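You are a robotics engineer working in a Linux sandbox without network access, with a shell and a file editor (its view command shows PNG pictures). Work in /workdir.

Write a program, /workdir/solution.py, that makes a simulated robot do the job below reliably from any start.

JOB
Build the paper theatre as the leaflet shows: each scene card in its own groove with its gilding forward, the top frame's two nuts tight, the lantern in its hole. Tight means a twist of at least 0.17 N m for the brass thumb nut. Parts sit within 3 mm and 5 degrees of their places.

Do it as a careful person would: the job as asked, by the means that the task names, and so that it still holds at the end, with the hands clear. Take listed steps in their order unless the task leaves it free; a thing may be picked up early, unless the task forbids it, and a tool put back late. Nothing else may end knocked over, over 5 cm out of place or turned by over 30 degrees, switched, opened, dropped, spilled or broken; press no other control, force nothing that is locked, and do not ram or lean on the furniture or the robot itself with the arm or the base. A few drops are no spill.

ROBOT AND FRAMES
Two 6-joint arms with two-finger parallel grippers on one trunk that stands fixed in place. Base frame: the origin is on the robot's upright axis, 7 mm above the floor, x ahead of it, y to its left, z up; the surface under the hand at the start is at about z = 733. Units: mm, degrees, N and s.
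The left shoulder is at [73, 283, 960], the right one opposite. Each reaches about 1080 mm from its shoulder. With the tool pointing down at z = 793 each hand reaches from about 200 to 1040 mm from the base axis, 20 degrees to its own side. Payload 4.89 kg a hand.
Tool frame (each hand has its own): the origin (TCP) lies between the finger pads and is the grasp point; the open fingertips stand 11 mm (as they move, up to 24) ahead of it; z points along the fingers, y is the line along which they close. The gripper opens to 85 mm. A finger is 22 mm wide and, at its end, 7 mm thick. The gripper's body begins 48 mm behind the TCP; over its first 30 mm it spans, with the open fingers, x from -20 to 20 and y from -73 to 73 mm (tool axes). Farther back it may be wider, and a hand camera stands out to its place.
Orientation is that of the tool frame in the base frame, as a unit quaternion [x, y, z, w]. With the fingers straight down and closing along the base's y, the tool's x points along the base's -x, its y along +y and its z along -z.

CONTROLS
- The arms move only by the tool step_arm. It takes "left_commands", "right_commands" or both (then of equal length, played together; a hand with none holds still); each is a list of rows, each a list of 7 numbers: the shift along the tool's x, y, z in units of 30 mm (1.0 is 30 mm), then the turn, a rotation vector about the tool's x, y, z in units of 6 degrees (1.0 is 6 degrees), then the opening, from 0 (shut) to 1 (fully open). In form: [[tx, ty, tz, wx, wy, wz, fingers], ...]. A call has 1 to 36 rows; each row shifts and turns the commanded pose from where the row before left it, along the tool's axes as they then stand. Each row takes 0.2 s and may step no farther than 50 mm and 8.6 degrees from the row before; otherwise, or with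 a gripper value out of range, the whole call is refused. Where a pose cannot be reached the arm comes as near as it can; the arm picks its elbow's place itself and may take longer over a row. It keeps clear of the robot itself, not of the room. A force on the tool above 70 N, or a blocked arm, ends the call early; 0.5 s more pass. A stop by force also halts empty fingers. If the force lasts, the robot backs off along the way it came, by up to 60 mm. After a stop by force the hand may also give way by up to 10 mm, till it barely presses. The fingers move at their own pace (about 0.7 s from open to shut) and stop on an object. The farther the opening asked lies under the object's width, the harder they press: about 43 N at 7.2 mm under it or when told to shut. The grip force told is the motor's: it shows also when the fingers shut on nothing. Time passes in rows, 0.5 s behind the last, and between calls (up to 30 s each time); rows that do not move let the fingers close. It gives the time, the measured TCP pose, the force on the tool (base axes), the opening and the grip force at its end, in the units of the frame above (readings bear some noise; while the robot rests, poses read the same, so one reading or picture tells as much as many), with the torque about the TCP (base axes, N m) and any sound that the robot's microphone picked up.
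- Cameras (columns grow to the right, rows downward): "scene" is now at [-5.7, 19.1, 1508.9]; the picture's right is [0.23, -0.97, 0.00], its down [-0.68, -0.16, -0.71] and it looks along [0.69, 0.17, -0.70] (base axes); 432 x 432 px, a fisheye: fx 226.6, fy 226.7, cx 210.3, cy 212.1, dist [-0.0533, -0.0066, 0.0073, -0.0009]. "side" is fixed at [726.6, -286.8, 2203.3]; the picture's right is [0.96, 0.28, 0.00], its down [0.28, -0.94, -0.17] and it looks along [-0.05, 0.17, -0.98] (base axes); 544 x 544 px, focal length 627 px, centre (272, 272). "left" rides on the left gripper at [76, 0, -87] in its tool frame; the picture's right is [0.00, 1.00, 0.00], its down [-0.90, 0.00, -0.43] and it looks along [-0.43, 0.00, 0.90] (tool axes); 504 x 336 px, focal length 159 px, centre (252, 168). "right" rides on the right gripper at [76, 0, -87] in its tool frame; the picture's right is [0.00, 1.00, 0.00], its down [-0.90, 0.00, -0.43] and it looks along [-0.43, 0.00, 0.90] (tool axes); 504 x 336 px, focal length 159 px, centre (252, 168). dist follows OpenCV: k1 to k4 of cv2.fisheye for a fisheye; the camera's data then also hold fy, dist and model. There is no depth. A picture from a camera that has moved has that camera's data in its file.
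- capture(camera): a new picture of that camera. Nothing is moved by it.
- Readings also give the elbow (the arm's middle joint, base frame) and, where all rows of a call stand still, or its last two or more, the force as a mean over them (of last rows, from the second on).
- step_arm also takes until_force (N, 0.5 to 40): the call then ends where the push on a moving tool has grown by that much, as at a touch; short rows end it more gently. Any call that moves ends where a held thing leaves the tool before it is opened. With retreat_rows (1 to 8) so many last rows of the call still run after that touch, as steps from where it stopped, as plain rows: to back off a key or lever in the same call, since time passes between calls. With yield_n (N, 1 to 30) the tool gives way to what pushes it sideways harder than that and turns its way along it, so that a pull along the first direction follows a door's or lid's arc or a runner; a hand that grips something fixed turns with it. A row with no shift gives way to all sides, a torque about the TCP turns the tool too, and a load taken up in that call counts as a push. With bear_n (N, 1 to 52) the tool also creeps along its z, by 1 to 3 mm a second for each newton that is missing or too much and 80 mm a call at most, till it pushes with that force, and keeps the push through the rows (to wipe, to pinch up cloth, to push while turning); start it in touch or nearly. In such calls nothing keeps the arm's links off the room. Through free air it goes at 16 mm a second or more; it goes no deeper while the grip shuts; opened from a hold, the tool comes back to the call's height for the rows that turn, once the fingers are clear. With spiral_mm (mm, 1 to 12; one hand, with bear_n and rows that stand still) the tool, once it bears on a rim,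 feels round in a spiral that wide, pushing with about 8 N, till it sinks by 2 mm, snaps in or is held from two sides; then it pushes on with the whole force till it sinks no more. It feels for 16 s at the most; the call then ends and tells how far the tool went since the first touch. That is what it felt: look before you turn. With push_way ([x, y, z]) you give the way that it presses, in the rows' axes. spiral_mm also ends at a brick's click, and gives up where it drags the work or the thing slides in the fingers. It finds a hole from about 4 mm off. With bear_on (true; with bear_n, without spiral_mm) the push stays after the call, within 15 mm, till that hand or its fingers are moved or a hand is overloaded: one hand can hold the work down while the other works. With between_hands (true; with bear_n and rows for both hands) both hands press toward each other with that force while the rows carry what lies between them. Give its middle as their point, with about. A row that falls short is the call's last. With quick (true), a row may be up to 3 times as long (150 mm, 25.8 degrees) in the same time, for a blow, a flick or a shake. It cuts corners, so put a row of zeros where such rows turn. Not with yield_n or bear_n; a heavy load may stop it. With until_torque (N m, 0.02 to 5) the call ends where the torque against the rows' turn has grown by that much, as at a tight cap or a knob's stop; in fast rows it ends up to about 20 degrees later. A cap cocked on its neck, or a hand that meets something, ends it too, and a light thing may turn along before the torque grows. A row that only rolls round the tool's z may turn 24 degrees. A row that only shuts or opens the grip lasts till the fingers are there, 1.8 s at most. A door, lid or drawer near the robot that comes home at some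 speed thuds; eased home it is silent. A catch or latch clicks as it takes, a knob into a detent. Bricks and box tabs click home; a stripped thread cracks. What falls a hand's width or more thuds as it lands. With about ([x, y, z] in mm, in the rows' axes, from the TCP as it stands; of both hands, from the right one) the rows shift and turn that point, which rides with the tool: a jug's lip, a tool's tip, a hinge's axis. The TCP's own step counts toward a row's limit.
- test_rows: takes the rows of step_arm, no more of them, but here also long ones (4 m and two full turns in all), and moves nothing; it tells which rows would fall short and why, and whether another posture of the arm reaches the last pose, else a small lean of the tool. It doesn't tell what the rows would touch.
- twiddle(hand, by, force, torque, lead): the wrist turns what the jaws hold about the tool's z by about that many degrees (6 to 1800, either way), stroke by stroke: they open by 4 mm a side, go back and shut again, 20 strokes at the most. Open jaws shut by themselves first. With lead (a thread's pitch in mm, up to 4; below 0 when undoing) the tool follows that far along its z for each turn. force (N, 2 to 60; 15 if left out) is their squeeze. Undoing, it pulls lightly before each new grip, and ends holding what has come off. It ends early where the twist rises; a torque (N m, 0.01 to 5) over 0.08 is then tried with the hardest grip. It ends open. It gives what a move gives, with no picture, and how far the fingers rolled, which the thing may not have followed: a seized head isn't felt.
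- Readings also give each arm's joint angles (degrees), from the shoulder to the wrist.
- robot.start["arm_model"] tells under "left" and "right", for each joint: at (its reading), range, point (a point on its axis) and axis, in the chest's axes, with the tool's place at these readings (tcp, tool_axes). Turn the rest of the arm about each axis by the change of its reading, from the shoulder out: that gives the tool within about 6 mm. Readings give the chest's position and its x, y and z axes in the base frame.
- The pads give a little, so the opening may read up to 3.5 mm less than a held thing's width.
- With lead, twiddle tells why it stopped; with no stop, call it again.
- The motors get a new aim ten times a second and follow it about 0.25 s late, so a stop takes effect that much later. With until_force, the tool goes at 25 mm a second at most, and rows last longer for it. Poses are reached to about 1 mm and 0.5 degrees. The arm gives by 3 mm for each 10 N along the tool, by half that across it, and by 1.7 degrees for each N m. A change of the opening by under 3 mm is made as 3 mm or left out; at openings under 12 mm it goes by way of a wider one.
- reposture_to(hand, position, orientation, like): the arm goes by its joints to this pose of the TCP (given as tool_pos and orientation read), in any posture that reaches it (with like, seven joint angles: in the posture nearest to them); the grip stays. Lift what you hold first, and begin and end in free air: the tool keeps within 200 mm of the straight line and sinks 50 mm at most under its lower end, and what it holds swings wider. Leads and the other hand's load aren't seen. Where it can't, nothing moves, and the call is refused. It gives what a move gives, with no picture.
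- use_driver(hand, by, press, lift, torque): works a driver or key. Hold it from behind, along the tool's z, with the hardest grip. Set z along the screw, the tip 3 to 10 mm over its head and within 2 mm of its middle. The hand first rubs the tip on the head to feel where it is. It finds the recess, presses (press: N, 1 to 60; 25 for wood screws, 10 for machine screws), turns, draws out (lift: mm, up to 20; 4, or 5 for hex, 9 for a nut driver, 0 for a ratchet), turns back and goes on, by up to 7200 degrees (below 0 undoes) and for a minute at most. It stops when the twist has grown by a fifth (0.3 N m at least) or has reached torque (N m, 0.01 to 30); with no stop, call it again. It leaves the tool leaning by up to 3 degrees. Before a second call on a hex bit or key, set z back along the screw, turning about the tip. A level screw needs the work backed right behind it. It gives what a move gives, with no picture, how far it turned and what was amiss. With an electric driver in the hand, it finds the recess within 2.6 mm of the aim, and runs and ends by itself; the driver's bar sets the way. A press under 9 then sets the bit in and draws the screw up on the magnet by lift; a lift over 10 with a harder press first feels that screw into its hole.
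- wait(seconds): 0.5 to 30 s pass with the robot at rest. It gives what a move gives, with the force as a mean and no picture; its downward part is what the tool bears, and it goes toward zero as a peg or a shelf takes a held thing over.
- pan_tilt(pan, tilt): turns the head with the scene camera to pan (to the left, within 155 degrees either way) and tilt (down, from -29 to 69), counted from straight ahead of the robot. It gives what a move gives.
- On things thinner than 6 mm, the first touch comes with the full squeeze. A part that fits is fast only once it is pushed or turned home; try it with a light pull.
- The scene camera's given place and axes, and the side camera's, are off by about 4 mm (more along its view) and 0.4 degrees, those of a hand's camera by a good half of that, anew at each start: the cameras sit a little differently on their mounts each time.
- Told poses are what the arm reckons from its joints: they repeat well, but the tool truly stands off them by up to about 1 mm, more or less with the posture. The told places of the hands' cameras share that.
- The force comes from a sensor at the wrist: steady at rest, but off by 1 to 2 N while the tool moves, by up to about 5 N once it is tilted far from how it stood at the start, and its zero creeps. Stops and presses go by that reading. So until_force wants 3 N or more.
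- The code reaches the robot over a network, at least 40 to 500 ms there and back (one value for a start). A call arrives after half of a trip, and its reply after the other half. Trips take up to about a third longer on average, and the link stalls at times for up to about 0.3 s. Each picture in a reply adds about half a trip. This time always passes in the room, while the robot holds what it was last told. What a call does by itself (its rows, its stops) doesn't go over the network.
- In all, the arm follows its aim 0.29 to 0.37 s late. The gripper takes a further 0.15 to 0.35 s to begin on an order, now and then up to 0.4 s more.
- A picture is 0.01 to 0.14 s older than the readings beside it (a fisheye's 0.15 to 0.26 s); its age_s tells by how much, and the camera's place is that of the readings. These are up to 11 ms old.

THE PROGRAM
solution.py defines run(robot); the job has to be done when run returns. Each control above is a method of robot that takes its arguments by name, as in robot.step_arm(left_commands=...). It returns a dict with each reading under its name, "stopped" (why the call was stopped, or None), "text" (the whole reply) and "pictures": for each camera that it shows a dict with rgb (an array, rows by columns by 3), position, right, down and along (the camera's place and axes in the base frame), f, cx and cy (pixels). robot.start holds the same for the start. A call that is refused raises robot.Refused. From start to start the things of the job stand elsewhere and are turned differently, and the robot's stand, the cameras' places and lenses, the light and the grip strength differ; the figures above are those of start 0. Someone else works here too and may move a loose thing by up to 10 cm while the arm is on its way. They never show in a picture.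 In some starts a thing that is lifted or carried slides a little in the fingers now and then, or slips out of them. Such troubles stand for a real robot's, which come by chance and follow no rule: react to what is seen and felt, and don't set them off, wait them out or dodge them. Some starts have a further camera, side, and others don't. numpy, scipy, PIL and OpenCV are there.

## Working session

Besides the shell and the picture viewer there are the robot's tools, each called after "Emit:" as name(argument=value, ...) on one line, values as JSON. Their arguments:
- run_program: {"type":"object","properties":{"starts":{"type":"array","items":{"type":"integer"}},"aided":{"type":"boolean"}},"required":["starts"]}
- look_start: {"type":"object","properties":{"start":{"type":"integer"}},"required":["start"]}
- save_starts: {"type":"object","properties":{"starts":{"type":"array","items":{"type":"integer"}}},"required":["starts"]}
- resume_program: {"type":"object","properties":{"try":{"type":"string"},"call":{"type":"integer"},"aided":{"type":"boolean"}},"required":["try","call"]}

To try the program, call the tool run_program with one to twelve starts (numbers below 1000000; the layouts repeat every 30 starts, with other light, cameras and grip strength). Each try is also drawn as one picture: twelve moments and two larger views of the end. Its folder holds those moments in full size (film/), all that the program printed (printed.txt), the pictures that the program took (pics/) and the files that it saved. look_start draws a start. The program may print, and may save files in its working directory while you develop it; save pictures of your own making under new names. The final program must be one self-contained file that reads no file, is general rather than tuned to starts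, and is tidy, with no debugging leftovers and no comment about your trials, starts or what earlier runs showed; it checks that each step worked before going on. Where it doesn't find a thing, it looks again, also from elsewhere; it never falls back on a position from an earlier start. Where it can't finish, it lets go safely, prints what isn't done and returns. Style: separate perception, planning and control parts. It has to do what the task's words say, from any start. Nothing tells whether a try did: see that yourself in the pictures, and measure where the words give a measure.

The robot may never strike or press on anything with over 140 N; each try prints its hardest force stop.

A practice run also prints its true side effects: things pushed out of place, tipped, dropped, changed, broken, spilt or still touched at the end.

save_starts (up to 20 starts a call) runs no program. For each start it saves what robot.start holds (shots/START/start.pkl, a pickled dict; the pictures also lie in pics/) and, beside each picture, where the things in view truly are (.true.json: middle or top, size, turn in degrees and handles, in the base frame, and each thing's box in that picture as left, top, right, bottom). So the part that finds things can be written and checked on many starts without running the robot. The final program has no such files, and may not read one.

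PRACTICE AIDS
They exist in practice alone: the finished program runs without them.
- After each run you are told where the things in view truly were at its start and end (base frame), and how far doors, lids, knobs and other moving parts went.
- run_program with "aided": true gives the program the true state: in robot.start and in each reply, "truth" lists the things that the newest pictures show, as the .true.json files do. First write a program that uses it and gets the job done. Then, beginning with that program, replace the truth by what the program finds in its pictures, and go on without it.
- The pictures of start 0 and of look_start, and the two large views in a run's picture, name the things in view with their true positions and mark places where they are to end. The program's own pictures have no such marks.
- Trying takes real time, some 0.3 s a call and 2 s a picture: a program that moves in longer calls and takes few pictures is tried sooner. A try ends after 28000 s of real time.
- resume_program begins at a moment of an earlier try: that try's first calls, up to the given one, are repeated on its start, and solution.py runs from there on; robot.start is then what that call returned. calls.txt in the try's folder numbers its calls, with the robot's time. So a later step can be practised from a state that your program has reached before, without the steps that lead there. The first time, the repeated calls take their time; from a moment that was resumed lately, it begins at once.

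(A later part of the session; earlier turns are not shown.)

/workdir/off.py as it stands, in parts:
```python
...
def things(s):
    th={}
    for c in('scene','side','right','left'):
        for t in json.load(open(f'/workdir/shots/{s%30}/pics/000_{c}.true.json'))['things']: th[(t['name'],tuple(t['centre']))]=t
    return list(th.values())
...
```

```bash
cd /workdir && ls && cat build.sh && cat src/10_geometry.py src/20_kit.py
```

```text
ba1.py
ba2.py
build.sh
dev.py
dump.py
kin0.py
leafrect.py
lib0.py
meas.py
off.py
pics
runs
sheet.py
shots
solution.py
src
start0
tmp
up.py
vis0.py
#!/bin/bash
# build.sh [final | extra files...]
cd /workdir
if [ "$1" = final ]; then cat src/*.py > solution.py; else cat src/*.py "$@" dev.py > solution.py; fi
python3 -c "import ast;ast.parse(open('solution.py').read())"
import itertools
from dataclasses import dataclass, field

import cv2
import numpy as np
from numpy.linalg import inv, norm
from scipy.optimize import linear_sum_assignment
from scipy.spatial.transform import Rotation

# ======================================================================================
# Geometry. Poses are 4 x 4 matrices; lengths are in mm, angles in degrees.
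# ======================================================================================


def unit(v):
    v = np.asarray(v, float)
    return v / np.maximum(norm(v, axis=-1, keepdims=True), 1e-9)


def pose_of(rotation, position):
    pose = np.eye(4)
    pose[:3, :3], pose[:3, 3] = rotation, position
    return pose


def shift(x=0.0, y=0.0, z=0.0):
    return pose_of(np.eye(3), (x, y, z))


def turn(x=0.0, y=0.0, z=0.0):
    """The pose that turns by this rotation vector."""
    return pose_of(cv2.Rodrigues(np.radians([x, y, z]))[0], 0)


def nudge(six):
    """The pose for a shift (first three numbers) and a rotation vector (last three)."""
    return shift(*six[:3]) @ turn(*six[3:])


def six_of(pose):
    return np.r_[pose[:3, 3], Rotation.from_matrix(pose[:3, :3]).as_rotvec(degrees=True)]


def apply(pose, points):
    return np.asarray(points, float) @ pose[:3, :3].T + pose[:3, 3]


def yaw_of(pose):
    return np.degrees(np.arctan2(pose[1, 0], pose[0, 0]))


def tilt_of(pose):
    return np.degrees(np.arccos(np.clip(abs(pose[2, 2]), 0, 1)))


def level(pose):
    return shift(*pose[:3, 3]) @ turn(z=yaw_of(pose))


def raised(pose, by):
    return shift(z=by) @ pose


def gap_between(a, b):
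    """Distance and angle between two poses."""
    six = six_of(inv(a) @ b)
    return norm(six[:3]), norm(six[3:])


def pointing_down(yaw=0.0, lean=0.0):
    """Tool axes with the fingers down. At yaw 0 the camera is on the -x side; lean swings
    the fingers away from the camera's side."""
    return turn(z=yaw) @ turn(y=180.0 - lean)


@dataclass
class Box:
    pose: np.ndarray
    half: np.ndarray

    @staticmethod
    def spanning(x, y, z):
        spans = np.array([x, y, z], float)
        return Box(shift(*spans.mean(1)), np.abs(spans[:, 1] - spans[:, 0]) / 2)

    def moved(self, pose):
        return Box(pose @ self.pose, self.half)

    def grown(self, by):
        return Box(self.pose, self.half + by)

    def distance(self, points):
        """Signed distance of points from the surface."""
        out = np.abs(apply(inv(self.pose), points)) - self.half
        return norm(np.maximum(out, 0), axis=-1) + np.minimum(out.max(-1), 0)

    def hides(self, eye, points):
        """Which points lie behind the box as seen from the eye."""
        back = inv(self.pose)
        start = apply(back, eye)
        way = apply(back, points) - start
        way = np.where(np.abs(way) < 1e-9, 1e-9, way)
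        a, b = (-self.half - start) / way, (self.half - start) / way
        enter, leave = np.minimum(a, b).max(-1), np.maximum(a, b).min(-1)
        return (enter < leave) & (leave > 0) & (enter < 1)

    def surface(self, spacing=8.0):
        axes = [np.linspace(-h, h, int(2 * h / spacing) + 2) for h in self.half]
        grid = np.stack(np.meshgrid(*axes), -1).reshape(-1, 3)
        return apply(self.pose, grid[(np.abs(grid) >= self.half - 1e-6).any(1)])


def moved(boxes, pose):
    return [box.moved(pose) for box in boxes]


class Trouble(Exception):
    """A step did not work out."""


# ======================================================================================
# The kit and the hand. Each part's origin is the middle of its top. The plinth's x axis
# points to the back of the stage, its y axis to the left.
# ======================================================================================

PLINTH_HEIGHT = 18.0
STAGE_X = 16.0  # the middle of the walls, the studs and the middle groove
STUD_Y, STUD_TOP, STUD_RADIUS = 88.0, 110.0, 2.5
LANTERN_HOLE = (-71.1, 42.1)
WALL_Y, WALL_HEIGHT, WALL_TOP = 69.2, 96.0, 86.0
GROOVE_PITCH, GROOVE_WIDTH = 16.0, 4.4
CARD_WIDTH, CARD_HEIGHT, CARD_THICKNESS = 134.0, 86.0, 3.0
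FRAME_THICKNESS, FRAME_BAR = 9.0, 17.0
NUT_HEIGHT, NUT_RADIUS = 14.0, 12.5
RACK_FLOOR = 5.0  # walls, cards and the lantern stand this far above the table

# The leaflet's order, from the back groove to the front one.
CARDS = ("sky", "hill", "town", "forest", "fence", "curtain", "arch")


def line(a, b, spacing=4.0, trim=1.5, bright=0):
    """Edge samples from a to b: point, direction, and the brighter side as seen from above
    (1 left, -1 right, 0 either)."""
    a, b = np.asarray(a, float), np.asarray(b, float)
    length, way = norm(b - a), unit(b - a)
    count = max(1, int((length - 2 * trim) / spacing) + 1)
    at = np.linspace(trim, length - trim, count) if count > 1 else np.array([length / 2])
    return np.c_[a + at[:, None] * way, np.tile(way, (count, 1)), np.full(count, bright)]


def circle(x, y, z, radius, count=20, bright=0):
    """Edge samples round a level circle; bright is 1 if the inside is the brighter side."""
    a = np.linspace(0, 2 * np.pi, count, endpoint=False)
    c, s, zero = np.cos(a), np.sin(a), np.zeros(count)
    return np.c_[x + radius * c, y + radius * s, z + zero, -s, c, zero, bright + zero]


def rod(eye, x, y, low, high, radius, spacing=4.0):
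    """The two outlines of an upright rod."""
    across = np.cross(unit([eye[0] - x, eye[1] - y, 0]), [0, 0, radius])
    return np.vstack([line(side * across + (x, y, low), side * across + (x, y, high), spacing, 0)
                      for side in (1, -1)])


def rectangle(half_x, half_y, x=0.0, y=0.0):
    return [(x + half_x, y + half_y), (x - half_x, y + half_y),
            (x - half_x, y - half_y), (x + half_x, y - half_y)]


def prism(eye, corners, depth, spacing=4.0, trim=1.5, bright=0, foot=False, uprights=False):
    """Visible edges of an upright prism whose top (z = 0) has the material to the left of
    its corners. Top edges that a narrow side face would blur are left out."""
    corners = np.c_[corners, np.zeros(len(corners))]
    sides = list(zip(corners, np.roll(corners, -1, 0)))
    facing = [np.cross(unit(b - a), [0, 0, 1]) @ (eye - a) for a, b in sides]
    down, edges = np.array([0, 0, -depth]), []
    for i, (a, b) in enumerate(sides):
        width = facing[i] * depth / (eye[2] + depth) / max(eye[2], 1.0)
        if width < 0.002:
            edges.append(line(a, b, spacing, trim, bright))
        elif width > 0.025 and not bright:
            edges.append(line(a, b, spacing, trim))
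        if foot and facing[i] > 0:
            edges.append(line(a + down, b + down, spacing, trim))
        if uprights and (facing[i] > 0) != (facing[i - 1] > 0):
            edges.append(line(a, a + down, 2 * spacing, 4))
    return np.vstack(edges)


class Plinth:
    boxes = [Box.spanning((-86, 86), (-100, 100), (-PLINTH_HEIGHT, 0))] + [
        Box.spanning((STAGE_X - 2, STAGE_X + 2), (y - 2, y + 2), (0, STUD_TOP))
        for y in (STUD_Y, -STUD_Y)]

    @staticmethod
    def edges(eye):
        edges = [prism(eye, rectangle(86, 100), PLINTH_HEIGHT, 6, 8, bright=-1),
                 circle(*LANTERN_HOLE, 0, 9.5, bright=1)]
        for side in (1, -1):
            slot = rectangle(62.7, 7.6, STAGE_X, side * WALL_Y)
            edges += [line((*a, 0), (*b, 0), 6, 4, bright=-1)
                      for a, b in zip(slot, slot[1:] + slot[:1])]
            edges.append(rod(eye, STAGE_X, side * STUD_Y, 8, 106, STUD_RADIUS + 0.05, 5))
        return np.vstack(edges)


class Wall:
    """Its length lies along y; the grooves face -x."""
    boxes = [Box.spanning((-7, 7), (-62, 62), (-WALL_HEIGHT, 0))]
    solid = [Box.spanning((-1, 7), (-62, 62), (-WALL_HEIGHT, 0))] + [
        Box.spanning((-7, 0), (y - 5.8, y + 5.8), (-WALL_HEIGHT, 0))
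        for y in GROOVE_PITCH * np.arange(-3.5, 4)]

    @staticmethod
    def edges(eye):
        edges = [prism(eye, rectangle(7, 62), WALL_HEIGHT, 3, 2, foot=True, uprights=True)]
        half = GROOVE_WIDTH / 2
        grooves = GROOVE_PITCH * np.arange(-3, 4)
        to_groove = np.abs(edges[0][:, 1, None] - grooves).min(1)
        edges[0] = edges[0][(edges[0][:, 0] > -6.9) | (to_groove > half + 1.5)]
        for y in grooves:
            edges.append(line((-1, y - half, 0), (-1, y + half, 0), 4, 1.5))
            for side in (half, -half):
                edges.append(line((-7, y + side, 0), (-1, y + side, 0), 1.5, 2))
                if eye[0] < -40:
                    edges.append(line((-7, y + side, -5), (-7, y + side, -65), 12, 0))
        return np.vstack(edges)


class Card:
    """Its width lies along y; the gilding faces -x."""
    boxes = [Box.spanning((-1.5, 1.5), (-67, 67), (-CARD_HEIGHT, 0))]

    @staticmethod
    def edges(eye):
        return prism(eye, rectangle(1.5, 67), CARD_HEIGHT, 3, 1.5, foot=True, uprights=True)


class Frame:
    boxes = [Box.spanning(x, y, (-FRAME_THICKNESS, 0)) for x, y in (
        ((-66, -49), (-99, 99)), ((49, 66), (-99, 99)),
        ((-66, 66), (56, 99)), ((-66, 66), (-99, -56)))]

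    @staticmethod
    def edges(eye):
        return np.vstack([prism(eye, rectangle(66, 99), FRAME_THICKNESS, 4, 5, bright=1),
                          prism(eye, rectangle(49, 56)[::-1], FRAME_THICKNESS, 4, 4, bright=1),
                          circle(0, STUD_Y, 0, 3.5, 10, -1), circle(0, -STUD_Y, 0, 3.5, 10, -1)])


class OpenHand:
    """The outline of the open gripper as its own camera sees it, in the tool frame."""
    boxes = []
    LINES = (((10.8, 42.6, 7.6), (11.1, 47.4, 7.4), 2), ((7.8, 42.0, 9.2), (-6.2, 43.5, 12.7), 3),
             ((-11.5, 43.15, 4.8), (-11.7, 43.2, -22.45), 3),
             ((17.87, 30.4, -48.03), (17.54, 21.47, -58.45), 1.4),
             ((10.98, 8.69, -48.87), (10.87, 14.66, -48.81), 1.4),
             ((11.35, 2.02, -50.64), (11.37, 6.75, -49.37), 1.4),
             ((12.46, 73.24, -41.81), (11.72, 71.06, -64.92), 1.7),
             ((18.61, 37.87, -56.92), (18.57, 29.25, -67.08), 1.8),
             ((7.76, 55.0, 1.6), (7.42, 55.53, -20.1), 4))
    BRIGHT = (1, -1, -1, -1, 1, 1, 1, 1, 1)

    @classmethod
    def edges(cls, eye):
        half = np.vstack([line(a, b, spacing, 0, bright)
                          for (a, b, spacing), bright in zip(cls.LINES, cls.BRIGHT)])
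        return np.vstack([half, half * [1, -1, 1, 1, -1, 1, -1]])


def tip_reach(opening):
    """How far the fingertips stand ahead of the TCP; the fingers swing on parallel links."""
    return np.sqrt(57.15 ** 2 - (opening / 2 - 5.5) ** 2) - 32.5


def finger_boxes(opening):
    """The gripper's moving parts and palm in the tool frame."""
    tip, y = tip_reach(opening), opening / 2
    boxes = [Box.spanning((-20, 20), (-38, 38), (-90, -48))]
    for s in (1, -1):
        boxes += [Box.spanning((-11, 11), (s * y, s * (y + 7)), (tip - 38, tip)),
                  Box.spanning((-8, 8), (s * y, s * (y + 14)), (tip - 38, tip - 6)),
                  Box.spanning((-20, 20), (s * min(y + 1, 20), s * (y + 33)), (-60, tip - 38)),
                  Box.spanning((-14, 14), (0, s * min(y + 50, 74)), (-90, tip - 58))]
    return boxes


CAMERA_MOUNT = shift(75.5, 0, -87) @ turn(y=-25.5) @ turn(z=90)
WRIST_BOXES = [Box.spanning((-38, 38), (-38, 38), (-250, -78)),
               Box.spanning((30, 98), (-25, 25), (-120, -76))]
```

```bash
cd /workdir && cat src/30_vision.py
```

```text
# ======================================================================================
# Perception: pictures, edge fitting and searching
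# ======================================================================================


@dataclass
class View:
    """A hand camera's picture, with the tool's pose and opening at that moment."""
    image: np.ndarray
    focal: float
    centre: np.ndarray
    tool: np.ndarray
    mount: np.ndarray
    opening: float

    @property
    def camera(self):
        return self.tool @ self.mount

    def pixels(self, in_camera):
        return self.centre + self.focal * in_camera[..., :2] / np.maximum(in_camera[..., 2:], 1e-3)

    def sample(self, pixels):
        pixels = np.clip(pixels, -1e4, 1e4).astype(np.float32)
        return cv2.remap(self.image, pixels[..., 0], pixels[..., 1], cv2.INTER_CUBIC,
                         borderMode=cv2.BORDER_REPLICATE)

    def shows(self, points, blockers=(), fingers=True):
        """Which points of the base frame are in the picture and not hidden."""
        in_camera = apply(inv(self.camera), points)
        pixels = self.pixels(in_camera)
        seen = (in_camera[..., 2] > 5) & (pixels > 3).all(-1)
        seen &= (pixels < np.array(self.image.shape[1::-1]) - 4).all(-1)
        if fingers:
            blockers = [*blockers, *(box.grown(1.5).moved(self.tool)
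                                     for box in finger_boxes(self.opening))]
        for box in blockers:
            seen[seen] = ~box.hides(self.camera[:3, 3], points[seen])
        return seen

    def colours(self, points):
        return self.sample(self.pixels(apply(inv(self.camera), points))[None])[0]


def strongest_edges(view, pixels, normals, bright, reach):
    """Offset along each normal and strength of the best edge within reach pixels."""
    at = np.arange(-reach - 1.5, reach + 1.6, 0.25)
    along = normals[:, None, ::-1] * [1, -1]
    middle = pixels[:, None] + at[:, None] * normals[:, None]
    profile = sum(view.sample(middle + k * along) for k in (-1, 0, 1)) / 3
    slope, at = profile[:, 4:] - profile[:, :-4], at[2:-2]
    strength = norm(slope, axis=2) * (slope.sum(2) * bright[:, None] >= 0)
    peak = np.zeros(strength.shape, bool)
    peak[:, 3:-3] = (strength[:, 3:-3] >= strength[:, 2:-4]) & (strength[:, 3:-3] > strength[:, 4:-2])
    merit = peak * np.sqrt(strength) * np.exp(-0.5 * (at / reach) ** 2)
    rows, best = np.arange(len(pixels)), np.clip(merit.argmax(1), 3, len(at) - 4)
    a, b, c = (strength[rows, best + k] for k in (-2, 0, 2))
    offset = at[best] + 0.5 * np.clip(0.5 * (a - c) / np.minimum(a - 2 * b + c, -1e-6), -1, 1)
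    return offset, b * peak[rows, best]


@dataclass
class Fit:
    values: np.ndarray  # the unknowns
    spread: np.ndarray  # their standard deviations
    support: float  # the share of visible edge samples that found their edge
    count: int  # the number of those samples
    pose: np.ndarray = None


def fit_edges(views, shape, place, sigma, reaches, blockers=(), start=None):
    """Find the unknowns for which the shape's edges lie on those of the pictures.
    place(values, view) is the shape's pose; sigma says how far from 0 the unknowns may be."""
    sigma = np.asarray(sigma, float)
    values = np.zeros(len(sigma)) if start is None else np.array(start, float)
    for reach in reaches:
        matches = [match_edges(view, shape, place(values, view), reach, blockers) for view in views]
        visible = sum(match[-1] for match in matches)

        def misses(trial):
            return np.concatenate([
                (view.pixels(apply(inv(view.camera) @ place(trial, view), points)) * normals).sum(1)
                - found for view, (points, normals, found, _) in zip(views, matches)])

        for _ in range(4):
            miss = misses(values)
            slopes = np.stack([(misses(values + 0.01 * step) - miss) / 0.01
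                               for step in np.eye(len(sigma))], 1)
            scale = max(0.3, reach / 4)
            weights = 1 / (1 + (miss / scale) ** 2) / (2 * scale) ** 2
            stiffness = slopes.T @ (slopes * weights[:, None]) + np.diag(sigma ** -2)
            values = values - np.linalg.solve(stiffness, slopes.T @ (weights * miss) + values / sigma ** 2)
    count = int((np.abs(misses(values)) < 0.6).sum())
    return Fit(values, np.sqrt(np.diag(inv(stiffness))), count / max(visible, 1), count)


def match_edges(view, shape, pose, reach, blockers):
    """The shape's visible edge samples that have an edge near them in the picture: points,
    picture normals, the found edges' places along those, and the number of visible samples."""
    eye = apply(inv(pose), view.camera[:3, 3])
    edges = shape.edges(eye)
    own = [box.grown(-0.3).moved(pose) for box in getattr(shape, "solid", shape.boxes)]
    edges = edges[view.shows(apply(pose, edges[:, :3]), [*own, *blockers], shape is not OpenHand)]
    to_camera = inv(view.camera) @ pose
    pixels = view.pixels(apply(to_camera, edges[:, :3]))
    ahead = view.pixels(apply(to_camera, edges[:, :3] + edges[:, 3:6])) - pixels
    usable = norm(ahead, axis=1) > 0.05
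    edges, pixels, normals = edges[usable], pixels[usable], unit(ahead[usable])[:, ::-1] * [1, -1]
    if not len(edges):
        return edges[:, :3], normals, np.zeros(0), 0
    offset, strength = strongest_edges(view, pixels, normals, edges[:, 6], reach)
    found = strength > 5
    return edges[found, :3], normals[found], ((pixels * normals).sum(1) + offset)[found], len(edges)


def align(views, shape, guess, sigma, reaches=(4, 2.5, 1.5, 1.5), blockers=(), pivot=(0, 0, 0)):
    """Refine a shape's pose. sigma bounds its shifts and turns in its own axes, about the pivot."""
    def place(values, _=None):
        return guess @ shift(*pivot) @ nudge(values) @ inv(shift(*pivot))

    fit = fit_edges(views, shape, place, sigma, reaches, blockers)
    fit.pose = place(fit.values)
    return fit


def calibrate_mount(views):
    """The camera's true place on the gripper, from the open gripper's own outline."""
    def place(values, view):
        return view.camera @ inv(CAMERA_MOUNT @ nudge(values))

    best = None
    for start in np.vstack([np.zeros(3), 4 * np.eye(3), -4 * np.eye(3)]):
        fit = fit_edges(views, OpenHand, place, (4, 4, 4, 0.4, 0.4, 0.4), (10, 6, 3, 1.5, 1.5),
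                        start=np.r_[start, 0, 0, 0])
        if best is None or fit.support > best.support:
            best = fit
        if best.support > 0.8:
            break
    if best.support < 0.5:
        raise Trouble("the hand camera does not show the gripper clearly")
    return CAMERA_MOUNT @ nudge(best.values)


def calibrate_roll(views, plinth):
    """How far the gripper is rolled against its readings, and the plinth's pose, from views
    of the plinth taken some way apart."""
    def place(values, view):
        unroll = view.tool @ turn(z=-values[6]) @ inv(view.tool)
        return unroll @ plinth @ nudge(values[:6])

    fit = fit_edges(views, Plinth, place, (5, 5, 8, 0.1, 0.1, 2, 0.5), (5, 3, 2, 1.5, 1.5))
    if fit.support < 0.5:
        raise Trouble("the plinth is not where it seemed to be")
    return fit.values[6], plinth @ nudge(fit.values[:6])


@dataclass
class Chart:
    """A level patch of the base frame on which things are searched for."""
    origin: np.ndarray  # a pose; the patch lies in its plane z = 0
    x: tuple
    y: tuple
    step: float

    def grid(self):
        xs, ys = (np.arange(low, high, self.step) for low, high in (self.x, self.y))
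        return np.stack(np.meshgrid(xs, ys, [0.0], indexing="ij"), -1)[:, :, 0]

    def painted(self, view, blockers=()):
        """The picture laid onto the patch, as log colours; NaN where it shows something else."""
        points = apply(self.origin, self.grid())
        colours = np.log(np.maximum(view.sample(view.pixels(apply(inv(view.camera), points))), 0) + 12)
        colours[~view.shows(points, blockers)] = np.nan
        return colours

    def sweep(self, layers, probes, yaws, contrast, count=1, apart=30.0):
        """The best places for a pattern, as (score, pose). A probe (x, y, dx, dy, weight) rates
        the contrast between the points (x, y) + (dx, dy) and (x, y) - (dx, dy) in each layer."""
        probes = np.asarray(probes, float)
        pad = int(norm(probes[:, :2], axis=1).max() / self.step + norm(probes[:, 2:4], axis=1).max()
                  / self.step) + 2
        rows, columns = layers[0].shape[:2]
        padded = [np.pad(layer, [(pad, pad)] * 2 + [(0, 0)] * (layer.ndim - 2), constant_values=np.nan)
                  for layer in layers]

        def seen_from(layer, offset):
            i, j = pad + np.round(offset / self.step).astype(int)
            return layer[i:i + rows, j:j + columns]

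        scores = np.zeros((len(yaws), rows, columns), np.float32)
        for score, yaw in zip(scores, yaws):
            rotation = turn(z=yaw)[:2, :2]
            for layer, probe in itertools.product(padded, probes):
                middle, arm = rotation @ probe[:2], rotation @ probe[2:4]
                rating = contrast(seen_from(layer, middle + arm) - seen_from(layer, middle - arm))
                score += probe[4] * np.nan_to_num(rating, copy=False)
        best = scores.max(0) / (len(layers) * probes[:, 4].clip(0).sum())
        grid, found = self.grid(), []
        for _ in range(count):
            i, j = np.unravel_index(best.argmax(), best.shape)
            pose = self.origin @ shift(*grid[i, j]) @ turn(z=yaws[scores[:, i, j].argmax()])
            found.append((float(best[i, j]), pose))
            best[(np.abs(grid - grid[i, j])[..., :2] < apart).all(-1)] = -1
        return found


def outline_probes(corners, arm, spacing, weight=1.0):
    """Probes for inside minus outside along a polygon whose inside is to the left."""
    samples = np.vstack([line((*a, 0), (*b, 0), spacing, 2 * arm)
                         for a, b in zip(corners, corners[1:] + corners[:1])])
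    return np.c_[samples[:, :2], arm * samples[:, [4, 3]] * [-1, 1], np.full(len(samples), weight)]


def saturating(full):
    return lambda difference: np.clip(difference / full, -1, 1)


def find_plinth(view, table_z):
    """The dark plinth in a view from above, or None."""
    x, y = view.camera[:2, 3]
    chart = Chart(shift(x, y, table_z + PLINTH_HEIGHT), (-220, 360), (-480, 480), 4.0)
    darkness = -chart.painted(view).max(-1)
    probes = outline_probes(rectangle(86, 100), 7, 20)
    for _, guess in chart.sweep([darkness], probes, np.arange(-30, 31, 3), saturating(0.3), 3, 60):
        fit = align([view], Plinth, guess, (6, 6, 20, 0.1, 0.1, 3), (5, 3, 2, 1.5, 1.5))
        if fit.support > 0.55 and fit.count > 100:
            return fit.pose
    return None
```

```bash
cd /workdir && cat src/40_planning.py src/50_control.py dev.py off.py
```

```text
# ======================================================================================
# Planning: reach, clearance and the choice of hand and grasp
# ======================================================================================


class Kinematics:
    def __init__(self, start, side):
        model = start["arm_model"][side]
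        chest = pose_of(np.array(start["chest axes"]).T, start["chest position"])
        real = norm(model["axis"], axis=1) > 0
        self.rest, self.limits = np.array(model["at"])[real], np.array(model["range"])[real]
        self.points = apply(chest, model["point"])[real]
        self.axes = (np.array(model["axis"]) @ chest[:3, :3].T)[real]
        self.tool = chest @ pose_of(np.array(model["tool_axes"]).T, model["tcp"])

    def forward(self, joints):
        """The tool's pose and its Jacobian (turns weighted as at 300 mm)."""
        chain, lines = np.eye(4), []
        for axis, point, angle in zip(self.axes, self.points, joints - self.rest):
            lines.append((chain[:3, :3] @ axis, apply(chain, point)))
            chain = chain @ shift(*point) @ turn(*(axis * angle)) @ shift(*-point)
        tool = chain @ self.tool
        axes, points = map(np.array, zip(*lines))
        return tool, np.c_[np.cross(axes, tool[:3, 3] - points), 300 * axes].T

    def slack(self, goal):
        """Degrees left to the nearest joint limit, a straight elbow included; -1 if out of reach."""
        joints = self.rest.copy()
        for _ in range(30):
            tool, jacobian = self.forward(joints)
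            spin = cv2.Rodrigues(goal[:3, :3] @ tool[:3, :3].T)[0].ravel()
            error = np.r_[goal[:3, 3] - tool[:3, 3], 300 * spin]
            if norm(error) < 1:
                return min((joints - self.limits[:, 0]).min(), (self.limits[:, 1] - joints).min())
            step = np.degrees(np.linalg.solve(jacobian.T @ jacobian + 25 * np.eye(6), jacobian.T @ error))
            joints = np.clip(joints + step * min(1, 25 / np.abs(step).max()), *self.limits.T)
        return -1.0


# ======================================================================================
# Control: one arm's moves, grips and pictures
# ======================================================================================

FULL_OPENING = 85.0


class Arm:
    def __init__(self, robot, readings, side):
        self.robot, self.readings, self.side = robot, readings, side
        self.sign = 1 if side == "left" else -1
        self.kinematics = Kinematics(robot.start, side)
        self.mount, self.roll = CAMERA_MOUNT, 0.0
        self.asked_opening = min(self.opening, FULL_OPENING)

    @property
    def opening(self):
        return self.readings[f"{self.side}_grip_width"]

    @property
    def force(self):
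        return np.array(self.readings[f"{self.side}_wrist_force"], float)

    @property
    def moment(self):
        return np.array(self.readings[f"{self.side}_moment"], float)

    @property
    def pose(self):
        rotation = Rotation.from_quat(self.readings[f"{self.side}_orientation"]).as_matrix()
        return pose_of(rotation, self.readings[f"{self.side}_tool_pos"]) @ turn(z=self.roll)

    def call(self, control, **arguments):
        reply = getattr(self.robot, control)(**arguments)
        self.readings.update(reply)
        return reply

    def look(self):
        picture = self.call("capture", camera=self.side)["pictures"][self.side]
        axes = np.array([picture[name] for name in ("right", "down", "along")]).T
        rotation = Rotation.from_matrix(axes @ CAMERA_MOUNT[:3, :3].T).as_matrix()
        tool = pose_of(rotation, self.pose[:3, 3]) @ turn(z=self.roll)
        centre = np.array([picture["cx"], picture["cy"]]) - 0.5
        return View(picture["rgb"].astype(np.float32), picture["f"], centre, tool, self.mount,
                    self.opening)

    def rows_for(self, motion, stride, still=0):
        """Rows for a straight motion that is given in the gripper's axes."""
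        six = six_of(turn(z=self.roll) @ motion @ turn(z=-self.roll))
        count = int(max(1, np.ceil(norm(six[:3]) / stride), np.ceil(norm(six[3:]) / 8)))
        grip = self.asked_opening / FULL_OPENING
        rows = [[*(turn(*(six[3:] * k / count))[:3, :3].T @ six[:3] / count / 30),
                 *(six[3:] / count / 6), grip] for k in range(count)]
        return np.array(rows + [[0] * 6 + [grip]] * still).tolist()

    def play(self, rows, **options):
        """Run rows; tells why they were stopped, or None."""
        for first in range(0, len(rows), 36):
            commands = {f"{self.side}_commands": rows[first:first + 36]}
            stopped = self.call("step_arm", **commands, **options)["stopped"]
            if stopped:
                return stopped
        return None

    def move(self, goal, stride=40.0):
        """Go straight to a pose through free air."""
        stopped = self.play(self.rows_for(inv(self.pose) @ goal, stride, still=1))
        distance, angle = gap_between(self.pose, goal)
        if distance > 6 or angle > 2.5:
            raise Trouble(f"the {self.side} hand did not get where it should: {stopped or 'out of reach'}")

    def settle(self, goal, stride=15.0):
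        """Go to a pose and take out what error the readings still show."""
        self.move(goal, stride)
        for _ in range(3):
            distance, angle = gap_between(self.pose, goal)
            if distance < 0.25 and angle < 0.15:
                break
            self.move(goal)

    def feel(self, way, force, **options):
        """Shift slowly by a vector of the base frame; True if a touch ended it."""
        motion = shift(*(self.pose[:3, :3].T @ way))
        return bool(self.play(self.rows_for(motion, 4.0), until_force=force, **options))

    def grip(self, opening):
        """Drive the fingers to an opening and wait till they rest."""
        self.asked_opening = float(np.clip(opening, 0, FULL_OPENING))
        self.play(self.rows_for(np.eye(4), 1.0, still=4))

    def rest(self, seconds=0.5):
        self.call("wait", seconds=seconds)




# ---------------- development hooks (not part of the final program) ----------------
import pickle, time
np.set_printoptions(precision=2, suppress=True, linewidth=200)
_LOG = []; _REC = []; _N = [0]
def log(*a):
    _LOG.append(' '.join(str(np.round(x, 2)) if isinstance(x, (float, np.floating)) else str(x) for x in a))
_look = Arm.look
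def _look2(self):
    v = _look(self); v.n = _N[0]
    _REC.append(dict(n=v.n, side=self.side, image=v.image.astype('u1'), focal=v.focal, centre=v.centre, tool=v.tool, mount=v.mount, opening=v.opening, truth=self.readings.get('truth')))
    return v
Arm.look = _look2
_call = Arm.call
def _call2(self, control, **k):
    r = _call(self, control, **k); _N[0] += 1
    if control != 'capture':
        o = {a: b for a, b in k.items() if 'commands' not in a}
        n = len(k.get(self.side + '_commands', []))
        log(f'#{_N[0]} t={r.get("time_s")} {self.side} {control} n={n} {o or ""} p={self.pose[:3,3]} w={self.opening} F={self.force} M={self.moment}', str(r.get('stopped') or '')[:160],
            ' | '.join(l for l in r['text'].split('\n') if not l.startswith(('time_s', 'left_', 'right_', 'chest', 'head pan', 'left joints', 'right joints', 'stopped'))))
    return r
Arm.call = _call2
_fit = fit_edges
_OV = {}
def fit_edges(views, shape, place, sigma, reaches, blockers=(), start=None):
    f = _fit(views, shape, place, sigma, reaches, blockers, start)
    name = getattr(shape, '__name__', type(shape).__name__)
    log(f'   fit {name} views={[getattr(v,"n",0) for v in views]} x={f.values} sd={f.spread} sup={f.support:.2f} n={f.count}')
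    for v in views:
        pose = place(f.values, v)
        pts, nn, found, _ = match_edges(v, shape, pose, 1.5, blockers)
        px = v.pixels(apply(inv(v.camera) @ pose, pts))
        _OV.setdefault(getattr(v, 'n', 0), {})[name + str(np.round(pose[:2, 3] / 12))] = (px, (px * nn).sum(1) - found)
    return f
_run = run
def run(robot):
    t0 = time.process_time()
    try:
        _run(robot)
    finally:
        log('cpu', time.process_time() - t0)
        open('log.txt', 'w').write('\n'.join(_LOG) + '\n')
        for r in _REC: r['jpg'] = cv2.imencode('.png', r.pop('image'))[1]
        pickle.dump((_REC, _OV), open('views.pkl', 'wb'))
# offline helpers: exec the sources
import glob,pickle,json,os
exec(''.join(open(f).read() for f in sorted(glob.glob('/workdir/src/*.py'))))
np.set_printoptions(precision=2,suppress=True,linewidth=200)
def from_pic(p,pos,w):
    axes=np.array([p[n] for n in("right","down","along")]).T
    R=Rotation.from_matrix(axes@CAMERA_MOUNT[:3,:3].T).as_matrix()
    return View(p['rgb'].astype('f4'),p['f'],np.array([p['cx'],p['cy']])-.5,pose_of(R,pos),CAMERA_MOUNT,w)
def start_view(s,h):
    d=pickle.load(open(f'/workdir/shots/{s}/start.pkl','rb')); return from_pic(d['pictures'][h],d[h+'_tool_pos'],85.2)
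def things(s):
    th={}
    for c in('scene','side','right','left'):
        for t in json.load(open(f'/workdir/shots/{s%30}/pics/000_{c}.true.json'))['things']: th[(t['name'],tuple(t['centre']))]=t
    return list(th.values())
def true_plinth(s):
    t=[t for t in things(s) if t['name']=='theatre plinth'][0]; return shift(*t['centre'][:2],t['foot_top_z'][0]+PLINTH_HEIGHT)@turn(z=t['yaw']+90)
def rundir(r): return sorted(glob.glob(f'/workdir/runs/{r}*' if '_' not in str(r) else f'/workdir/runs/{r}'))[0]
def views(r):
    rec,ov=pickle.load(open(rundir(r)+'/views.pkl','rb')); V={}
    for q in rec:
        v=View(cv2.imdecode(q['jpg'],1).astype('f4'),q['focal'],q['centre'],q['tool'],q['mount'],q['opening']); v.n=q['n']; v.side=q['side']; v.ov=ov.get(v.n,{}); v.truth=q['truth']; V[v.n]=v
    return V
def show(v,k=2,crop=None,ov=True,gamma=.75,flip=False):
    im=cv2.resize((255*(np.clip(v.image[...,::-1],0,255)/255)**gamma).astype('u1'),None,fx=k,fy=k,interpolation=cv2.INTER_CUBIC)
    if ov:
        for px,m in getattr(v,'ov',{}).values():
            for u,e in zip(px,m): cv2.circle(im,tuple(int(x) for x in np.round(((u+.5)*k-.5)*8)),8,(0,255,0) if abs(e)<.6 else (0,0,255),-1,cv2.LINE_AA,3)
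    if crop: im=im[int(crop[1]*k):int(crop[3]*k),int(crop[0]*k):int(crop[2]*k)].copy()
    if flip: im=im[::-1,::-1].copy()
    cv2.putText(im,str(getattr(v,'n','')),(3,14),0,.5,(0,255,255),1)
    return im
def overlay(v,shape,pose,blockers=(),name='o'):
    pts,nn,found,_=match_edges(v,shape,pose,1.5,blockers); px=v.pixels(apply(inv(v.camera)@pose,pts))
    if not hasattr(v,'ov'): v.ov={}
    v.ov[name]=(px,(px*nn).sum(1)-found)
def sheet(ims,cols,out='/workdir/tmp/a.png'):
    H=max(i.shape[0] for i in ims);W=max(i.shape[1] for i in ims); rows=(len(ims)+cols-1)//cols
    S=np.zeros((rows*H,cols*W,3),np.uint8)
    for k,i in enumerate(ims): S[k//cols*H:k//cols*H+i.shape[0],k%cols*W:k%cols*W+i.shape[1]]=i
    cv2.imwrite(out,S)
```

```bash
cd /workdir && ls runs runs/006_start18 runs/006_start18/pics | head -80; cat solution.py | head -120; python3 -c "
from off import *
for t in things(0): print(t)
"
```

```text
runs:
002_start1
004_start0
005_start0
006_start0
006_start18
006_start27
006_start3
006_start6
006_start8

runs/006_start18:
calls.txt
film
film.png
pics
printed.txt
shots.pkl
solution.py
v_left_g0.png
v_left_g100.png
v_left_g16.png
v_left_g35.png
v_left_g50.png
v_left_g75.png
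v_left_pl0.png
v_left_pl1.png
v_left_pl10.png
v_left_pl11.png
v_left_pl2.png
v_left_pl3.png
v_left_pl4.png
v_left_pl5.png
v_left_pl6.png
v_left_pl7.png
v_left_pl8.png
v_left_pl9.png
v_left_rack0.png
v_left_rack1.png
v_left_rack2.png
v_left_rack3.png
v_left_rack4.png
v_right_g0.png
v_right_g100.png
v_right_g16.png
v_right_g35.png
v_right_g50.png
v_right_g75.png
v_right_pl0.png
v_right_pl1.png
v_right_pl10.png
v_right_pl11.png
v_right_pl2.png
v_right_pl3.png
v_right_pl4.png
v_right_pl5.png
v_right_pl6.png
v_right_pl7.png
v_right_pl8.png
v_right_pl9.png
v_right_rack0.png
v_right_rack1.png
v_right_rack2.png
v_right_rack3.png
v_right_rack4.png

runs/006_start18/pics:
000_left.json
000_left.png
000_right.json
000_right.png
000_scene.json
000_scene.png
000_side.json
000_side.png
005_right.json
005_right.png
007_right.json
007_right.png
009_right.json
import numpy as np, cv2, pickle
from scipy.spatial.transform import Rotation as Rot
def unit(v):
    v=np.asarray(v,float); return v/np.linalg.norm(v)
def Rz(a): return Rot.from_euler('z',a,degrees=True).as_matrix()
def Ry(a): return Rot.from_euler('y',a,degrees=True).as_matrix()
def Rx(a): return Rot.from_euler('x',a,degrees=True).as_matrix()
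DOWN=np.diag([-1.,1,-1])
def down(yaw,pitch=0): return Rz(yaw)@Ry(-pitch)@DOWN   # pitch>0: fingers lean forward
CAMP=np.array([76.,0,-87])
class Bot:
    def __init__(s,robot):
        s.r=robot; s.last=dict(robot.start); s.g={h:min(1,s.last[h+'_grip_width']/85) for h in('left','right')}; s.n=0; s.shots=[]; s.cmd={h:s.pose(h) for h in ('left','right')}
    def upd(s,rep):
        s.last.update(rep); return rep
    def pose(s,h):
        return np.array(s.last[h+'_tool_pos'],float),Rot.from_quat(s.last[h+'_orientation']).as_matrix()
    def rows(s,h,p1,R1,g,step=45,turn=8):
        p0,R0=s.cmd[h]
        rv=Rot.from_matrix(R0.T@R1).as_rotvec(degrees=True)
        n=int(max(1,np.ceil(np.linalg.norm(p1-p0)/step),np.ceil(np.linalg.norm(rv)/turn)))
        dR=Rot.from_rotvec(rv/n,degrees=True).as_matrix(); R=R0; rows=[]
        for i in range(n):
            rows.append([*(R.T@(p1-p0)/n/30),*(rv/n/6),g]); R=R@dR
        return [[float(x) for x in r] for r in rows]
    def move(s,h,p,R=None,g=None,step=45,turn=8,hold=0,**kw):
        if R is None: R=s.cmd[h][1]
        if g is not None: s.g[h]=g
        rows=s.rows(h,np.array(p,float),R,s.g[h],step,turn)+[[0]*6+[s.g[h]]]*hold
        s.cmd[h]=(np.array(p,float),R)
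        for i in range(0,len(rows),36):
            rep=s.upd(s.r.step_arm(**{h+'_commands':rows[i:i+36]},**kw))
            if rep['stopped']: print('stopped',rep['stopped']); s.cmd[h]=s.pose(h); break
        q,Q=s.pose(h)
        print(h,'->',np.round(p,1),'err',np.round(q-p,1),round(np.degrees(Rot.from_matrix(Q.T@R).magnitude()),2),'F',rep[h+'_wrist_force'],'w',rep[h+'_grip_width'],'t',rep['time_s'],list(rep.get('pictures',{})))
        return rep
    def snap(s,h,name):
        rep=s.upd(s.r.capture(camera=h)); pic=dict(rep['pictures'][h])
        pic['name']=name; pic['hand']=h; pic['joints']=s.last.get(h+'_joint angles'); pic['truth']=rep.get('truth')
        if h!='scene' and h!='side': pic['tool']=s.pose(h); pic['w']=s.last[h+'_grip_width']
        s.shots.append(pic); cv2.imwrite(f'v_{name}.png',pic['rgb'][...,::-1])
        return pic
    def cam_to(s,h,c,R,**kw):
        return s.move(h,np.array(c,float)-R@CAMP,R,**kw)
def run(robot):
    b=Bot(robot)
    pl=[t for t in robot.start['truth'] if t['name']=='theatre plinth'][0]
    P=np.array([*pl['centre'][:2],pl['foot_top_z'][0]]); yaw=pl['yaw']+90; Y=Rz(yaw)
    def W(*a): return P+Y@np.array(a,float)
    b.move('left',[500,500,1050],down(0))
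    for h,sg in (('right',-1),('left',1)):
        b.move(h,W(0,0,250),down(yaw))
        for k,(dy,z,off,pitch) in enumerate([(0,160,50,0),(0,230,60,0),(45,160,40,0),(90,160,40,0),(90,220,40,0),(0,160,-20,20),(-45,160,40,0),(-90,160,40,0),(-90,220,40,0),(0,160,100,-15)]):
            b.move(h,W(0,0,z)+Rz(yaw+dy)@[off,0,0],down(yaw+dy,pitch),hold=1); b.snap(h,f'{h}_pl{k}')
        b.move(h,W(30,0,170),down(yaw),g=0.3)
        b.move(h,W(30,0,70),down(yaw),hold=1); b.snap(h,f'{h}_pl10')
        b.move(h,W(60,0,50),down(yaw),hold=1); b.snap(h,f'{h}_pl11')
        b.move(h,W(30,0,170),down(yaw))
        for k,(x,dy) in enumerate([(-60,0),(20,0),(90,0),(-45,-90*sg),(-45,90*sg)]):
            b.move(h,W(x,sg*235,135),down(yaw+dy),hold=1); b.snap(h,f'{h}_rack{k}')
        b.move(h,W(-50,sg*420,200),down(yaw))
        b.move(h,W(-50,sg*480,100),down(yaw))
        for g in (1,0.75,0.5,0.35,0.16,0):
            b.move(h,W(-50,sg*480,100),down(yaw),g=g,hold=5); b.snap(h,f'{h}_g{int(g*100)}')
        b.move(h,[500,500*sg,1050],down(0),g=1)
    pickle.dump(b.shots,open('shots.pkl','wb'))
{'name': 'grooved wall', 'centre': [695.0, 148.0, 786.0], 'size': [14.0, 124.0, 96.0], 'yaw': -175.0, 'tilt': 0, 'foot_top_z': [738.0, 834.0], 'box': [141, 146, 207, 168]}
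{'name': 'grooved wall', 'centre': [693.0, -324.0, 786.0], 'size': [14.0, 124.0, 96.0], 'yaw': -175.0, 'tilt': 0, 'foot_top_z': [738.0, 834.0], 'box': [0, 145, 39, 160]}
{'name': 'sky scene card', 'centre': [644.0, -328.0, 781.0], 'size': [134.0, 3.0, 86.0], 'yaw': -85.0, 'tilt': 1, 'foot_top_z': [738.0, 824.0], 'box': [0, 129, 26, 134]}
{'name': 'hill scene card', 'centre': [607.0, 140.0, 781.0], 'size': [134.0, 3.0, 86.0], 'yaw': -85.0, 'tilt': 0, 'foot_top_z': [738.0, 824.0], 'box': [126, 114, 201, 126]}
{'name': 'town scene card', 'centre': [527.0, 134.0, 781.0], 'size': [134.0, 3.0, 86.0], 'yaw': -85.0, 'tilt': 0, 'foot_top_z': [738.0, 824.0], 'box': [108, 74, 193, 84]}
{'name': 'forest scene card', 'centre': [605.0, -331.0, 781.0], 'size': [134.0, 3.0, 86.0], 'yaw': -85.0, 'tilt': 0, 'foot_top_z': [738.0, 824.0]}
{'name': 'fence scene card', 'centre': [646.0, 144.0, 781.0], 'size': [134.0, 3.0, 86.0], 'yaw': -85.0, 'tilt': 1, 'foot_top_z': [738.0, 824.0], 'box': [133, 129, 204, 143]}
{'name': 'curtain scene card', 'centre': [566.0, -334.0, 781.0], 'size': [134.0, 3.0, 86.0], 'yaw': -85.0, 'tilt': 1, 'foot_top_z': [738.0, 824.0]}
{'name': 'arch scene card', 'centre': [566.0, 137.0, 781.0], 'size': [134.0, 3.0, 86.0], 'yaw': -85.0, 'tilt': 2, 'foot_top_z': [738.0, 824.0], 'box': [117, 96, 197, 104]}
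{'name': 'top frame', 'centre': [816.0, -374.0, 738.0], 'size': [198.0, 132.0, 9.0], 'yaw': -96.0, 'tilt': 0, 'foot_top_z': [733.0, 742.0], 'box': [0, 165, 69, 206]}
{'name': 'toy street lantern', 'centre': [645.0, -448.0, 772.0], 'size': [15.0, 15.0, 67.0], 'yaw': -85.0, 'tilt': 0, 'foot_top_z': [738.0, 805.0]}
{'name': 'brass thumb nut', 'centre': [752.0, 199.0, 740.0], 'size': [25.0, 25.0, 14.0], 'yaw': 108.0, 'tilt': 0, 'foot_top_z': [733.0, 747.0], 'box': [201, 164, 210, 173]}
{'name': 'brass thumb nut', 'centre': [654.0, 334.0, 740.0], 'size': [25.0, 25.0, 14.0], 'yaw': 66.0, 'tilt': 0, 'foot_top_z': [733.0, 747.0], 'box': [246, 130, 256, 140]}
{'name': 'theatre plinth', 'centre': [676.0, -90.0, 797.0], 'size': [200.0, 172.0, 128.0], 'yaw': -85.0, 'tilt': 0, 'foot_top_z': [733.0, 861.0], 'box': [9, 106, 143, 175]}
{'name': 'leaflet', 'centre': [1010.0, -59.0, 866.0], 'size': [420.0, 193.0, 265.0], 'yaw': -82.0, 'tilt': 0, 'foot_top_z': [733.0, 999.0], 'box': [10, 205, 207, 336]}
```

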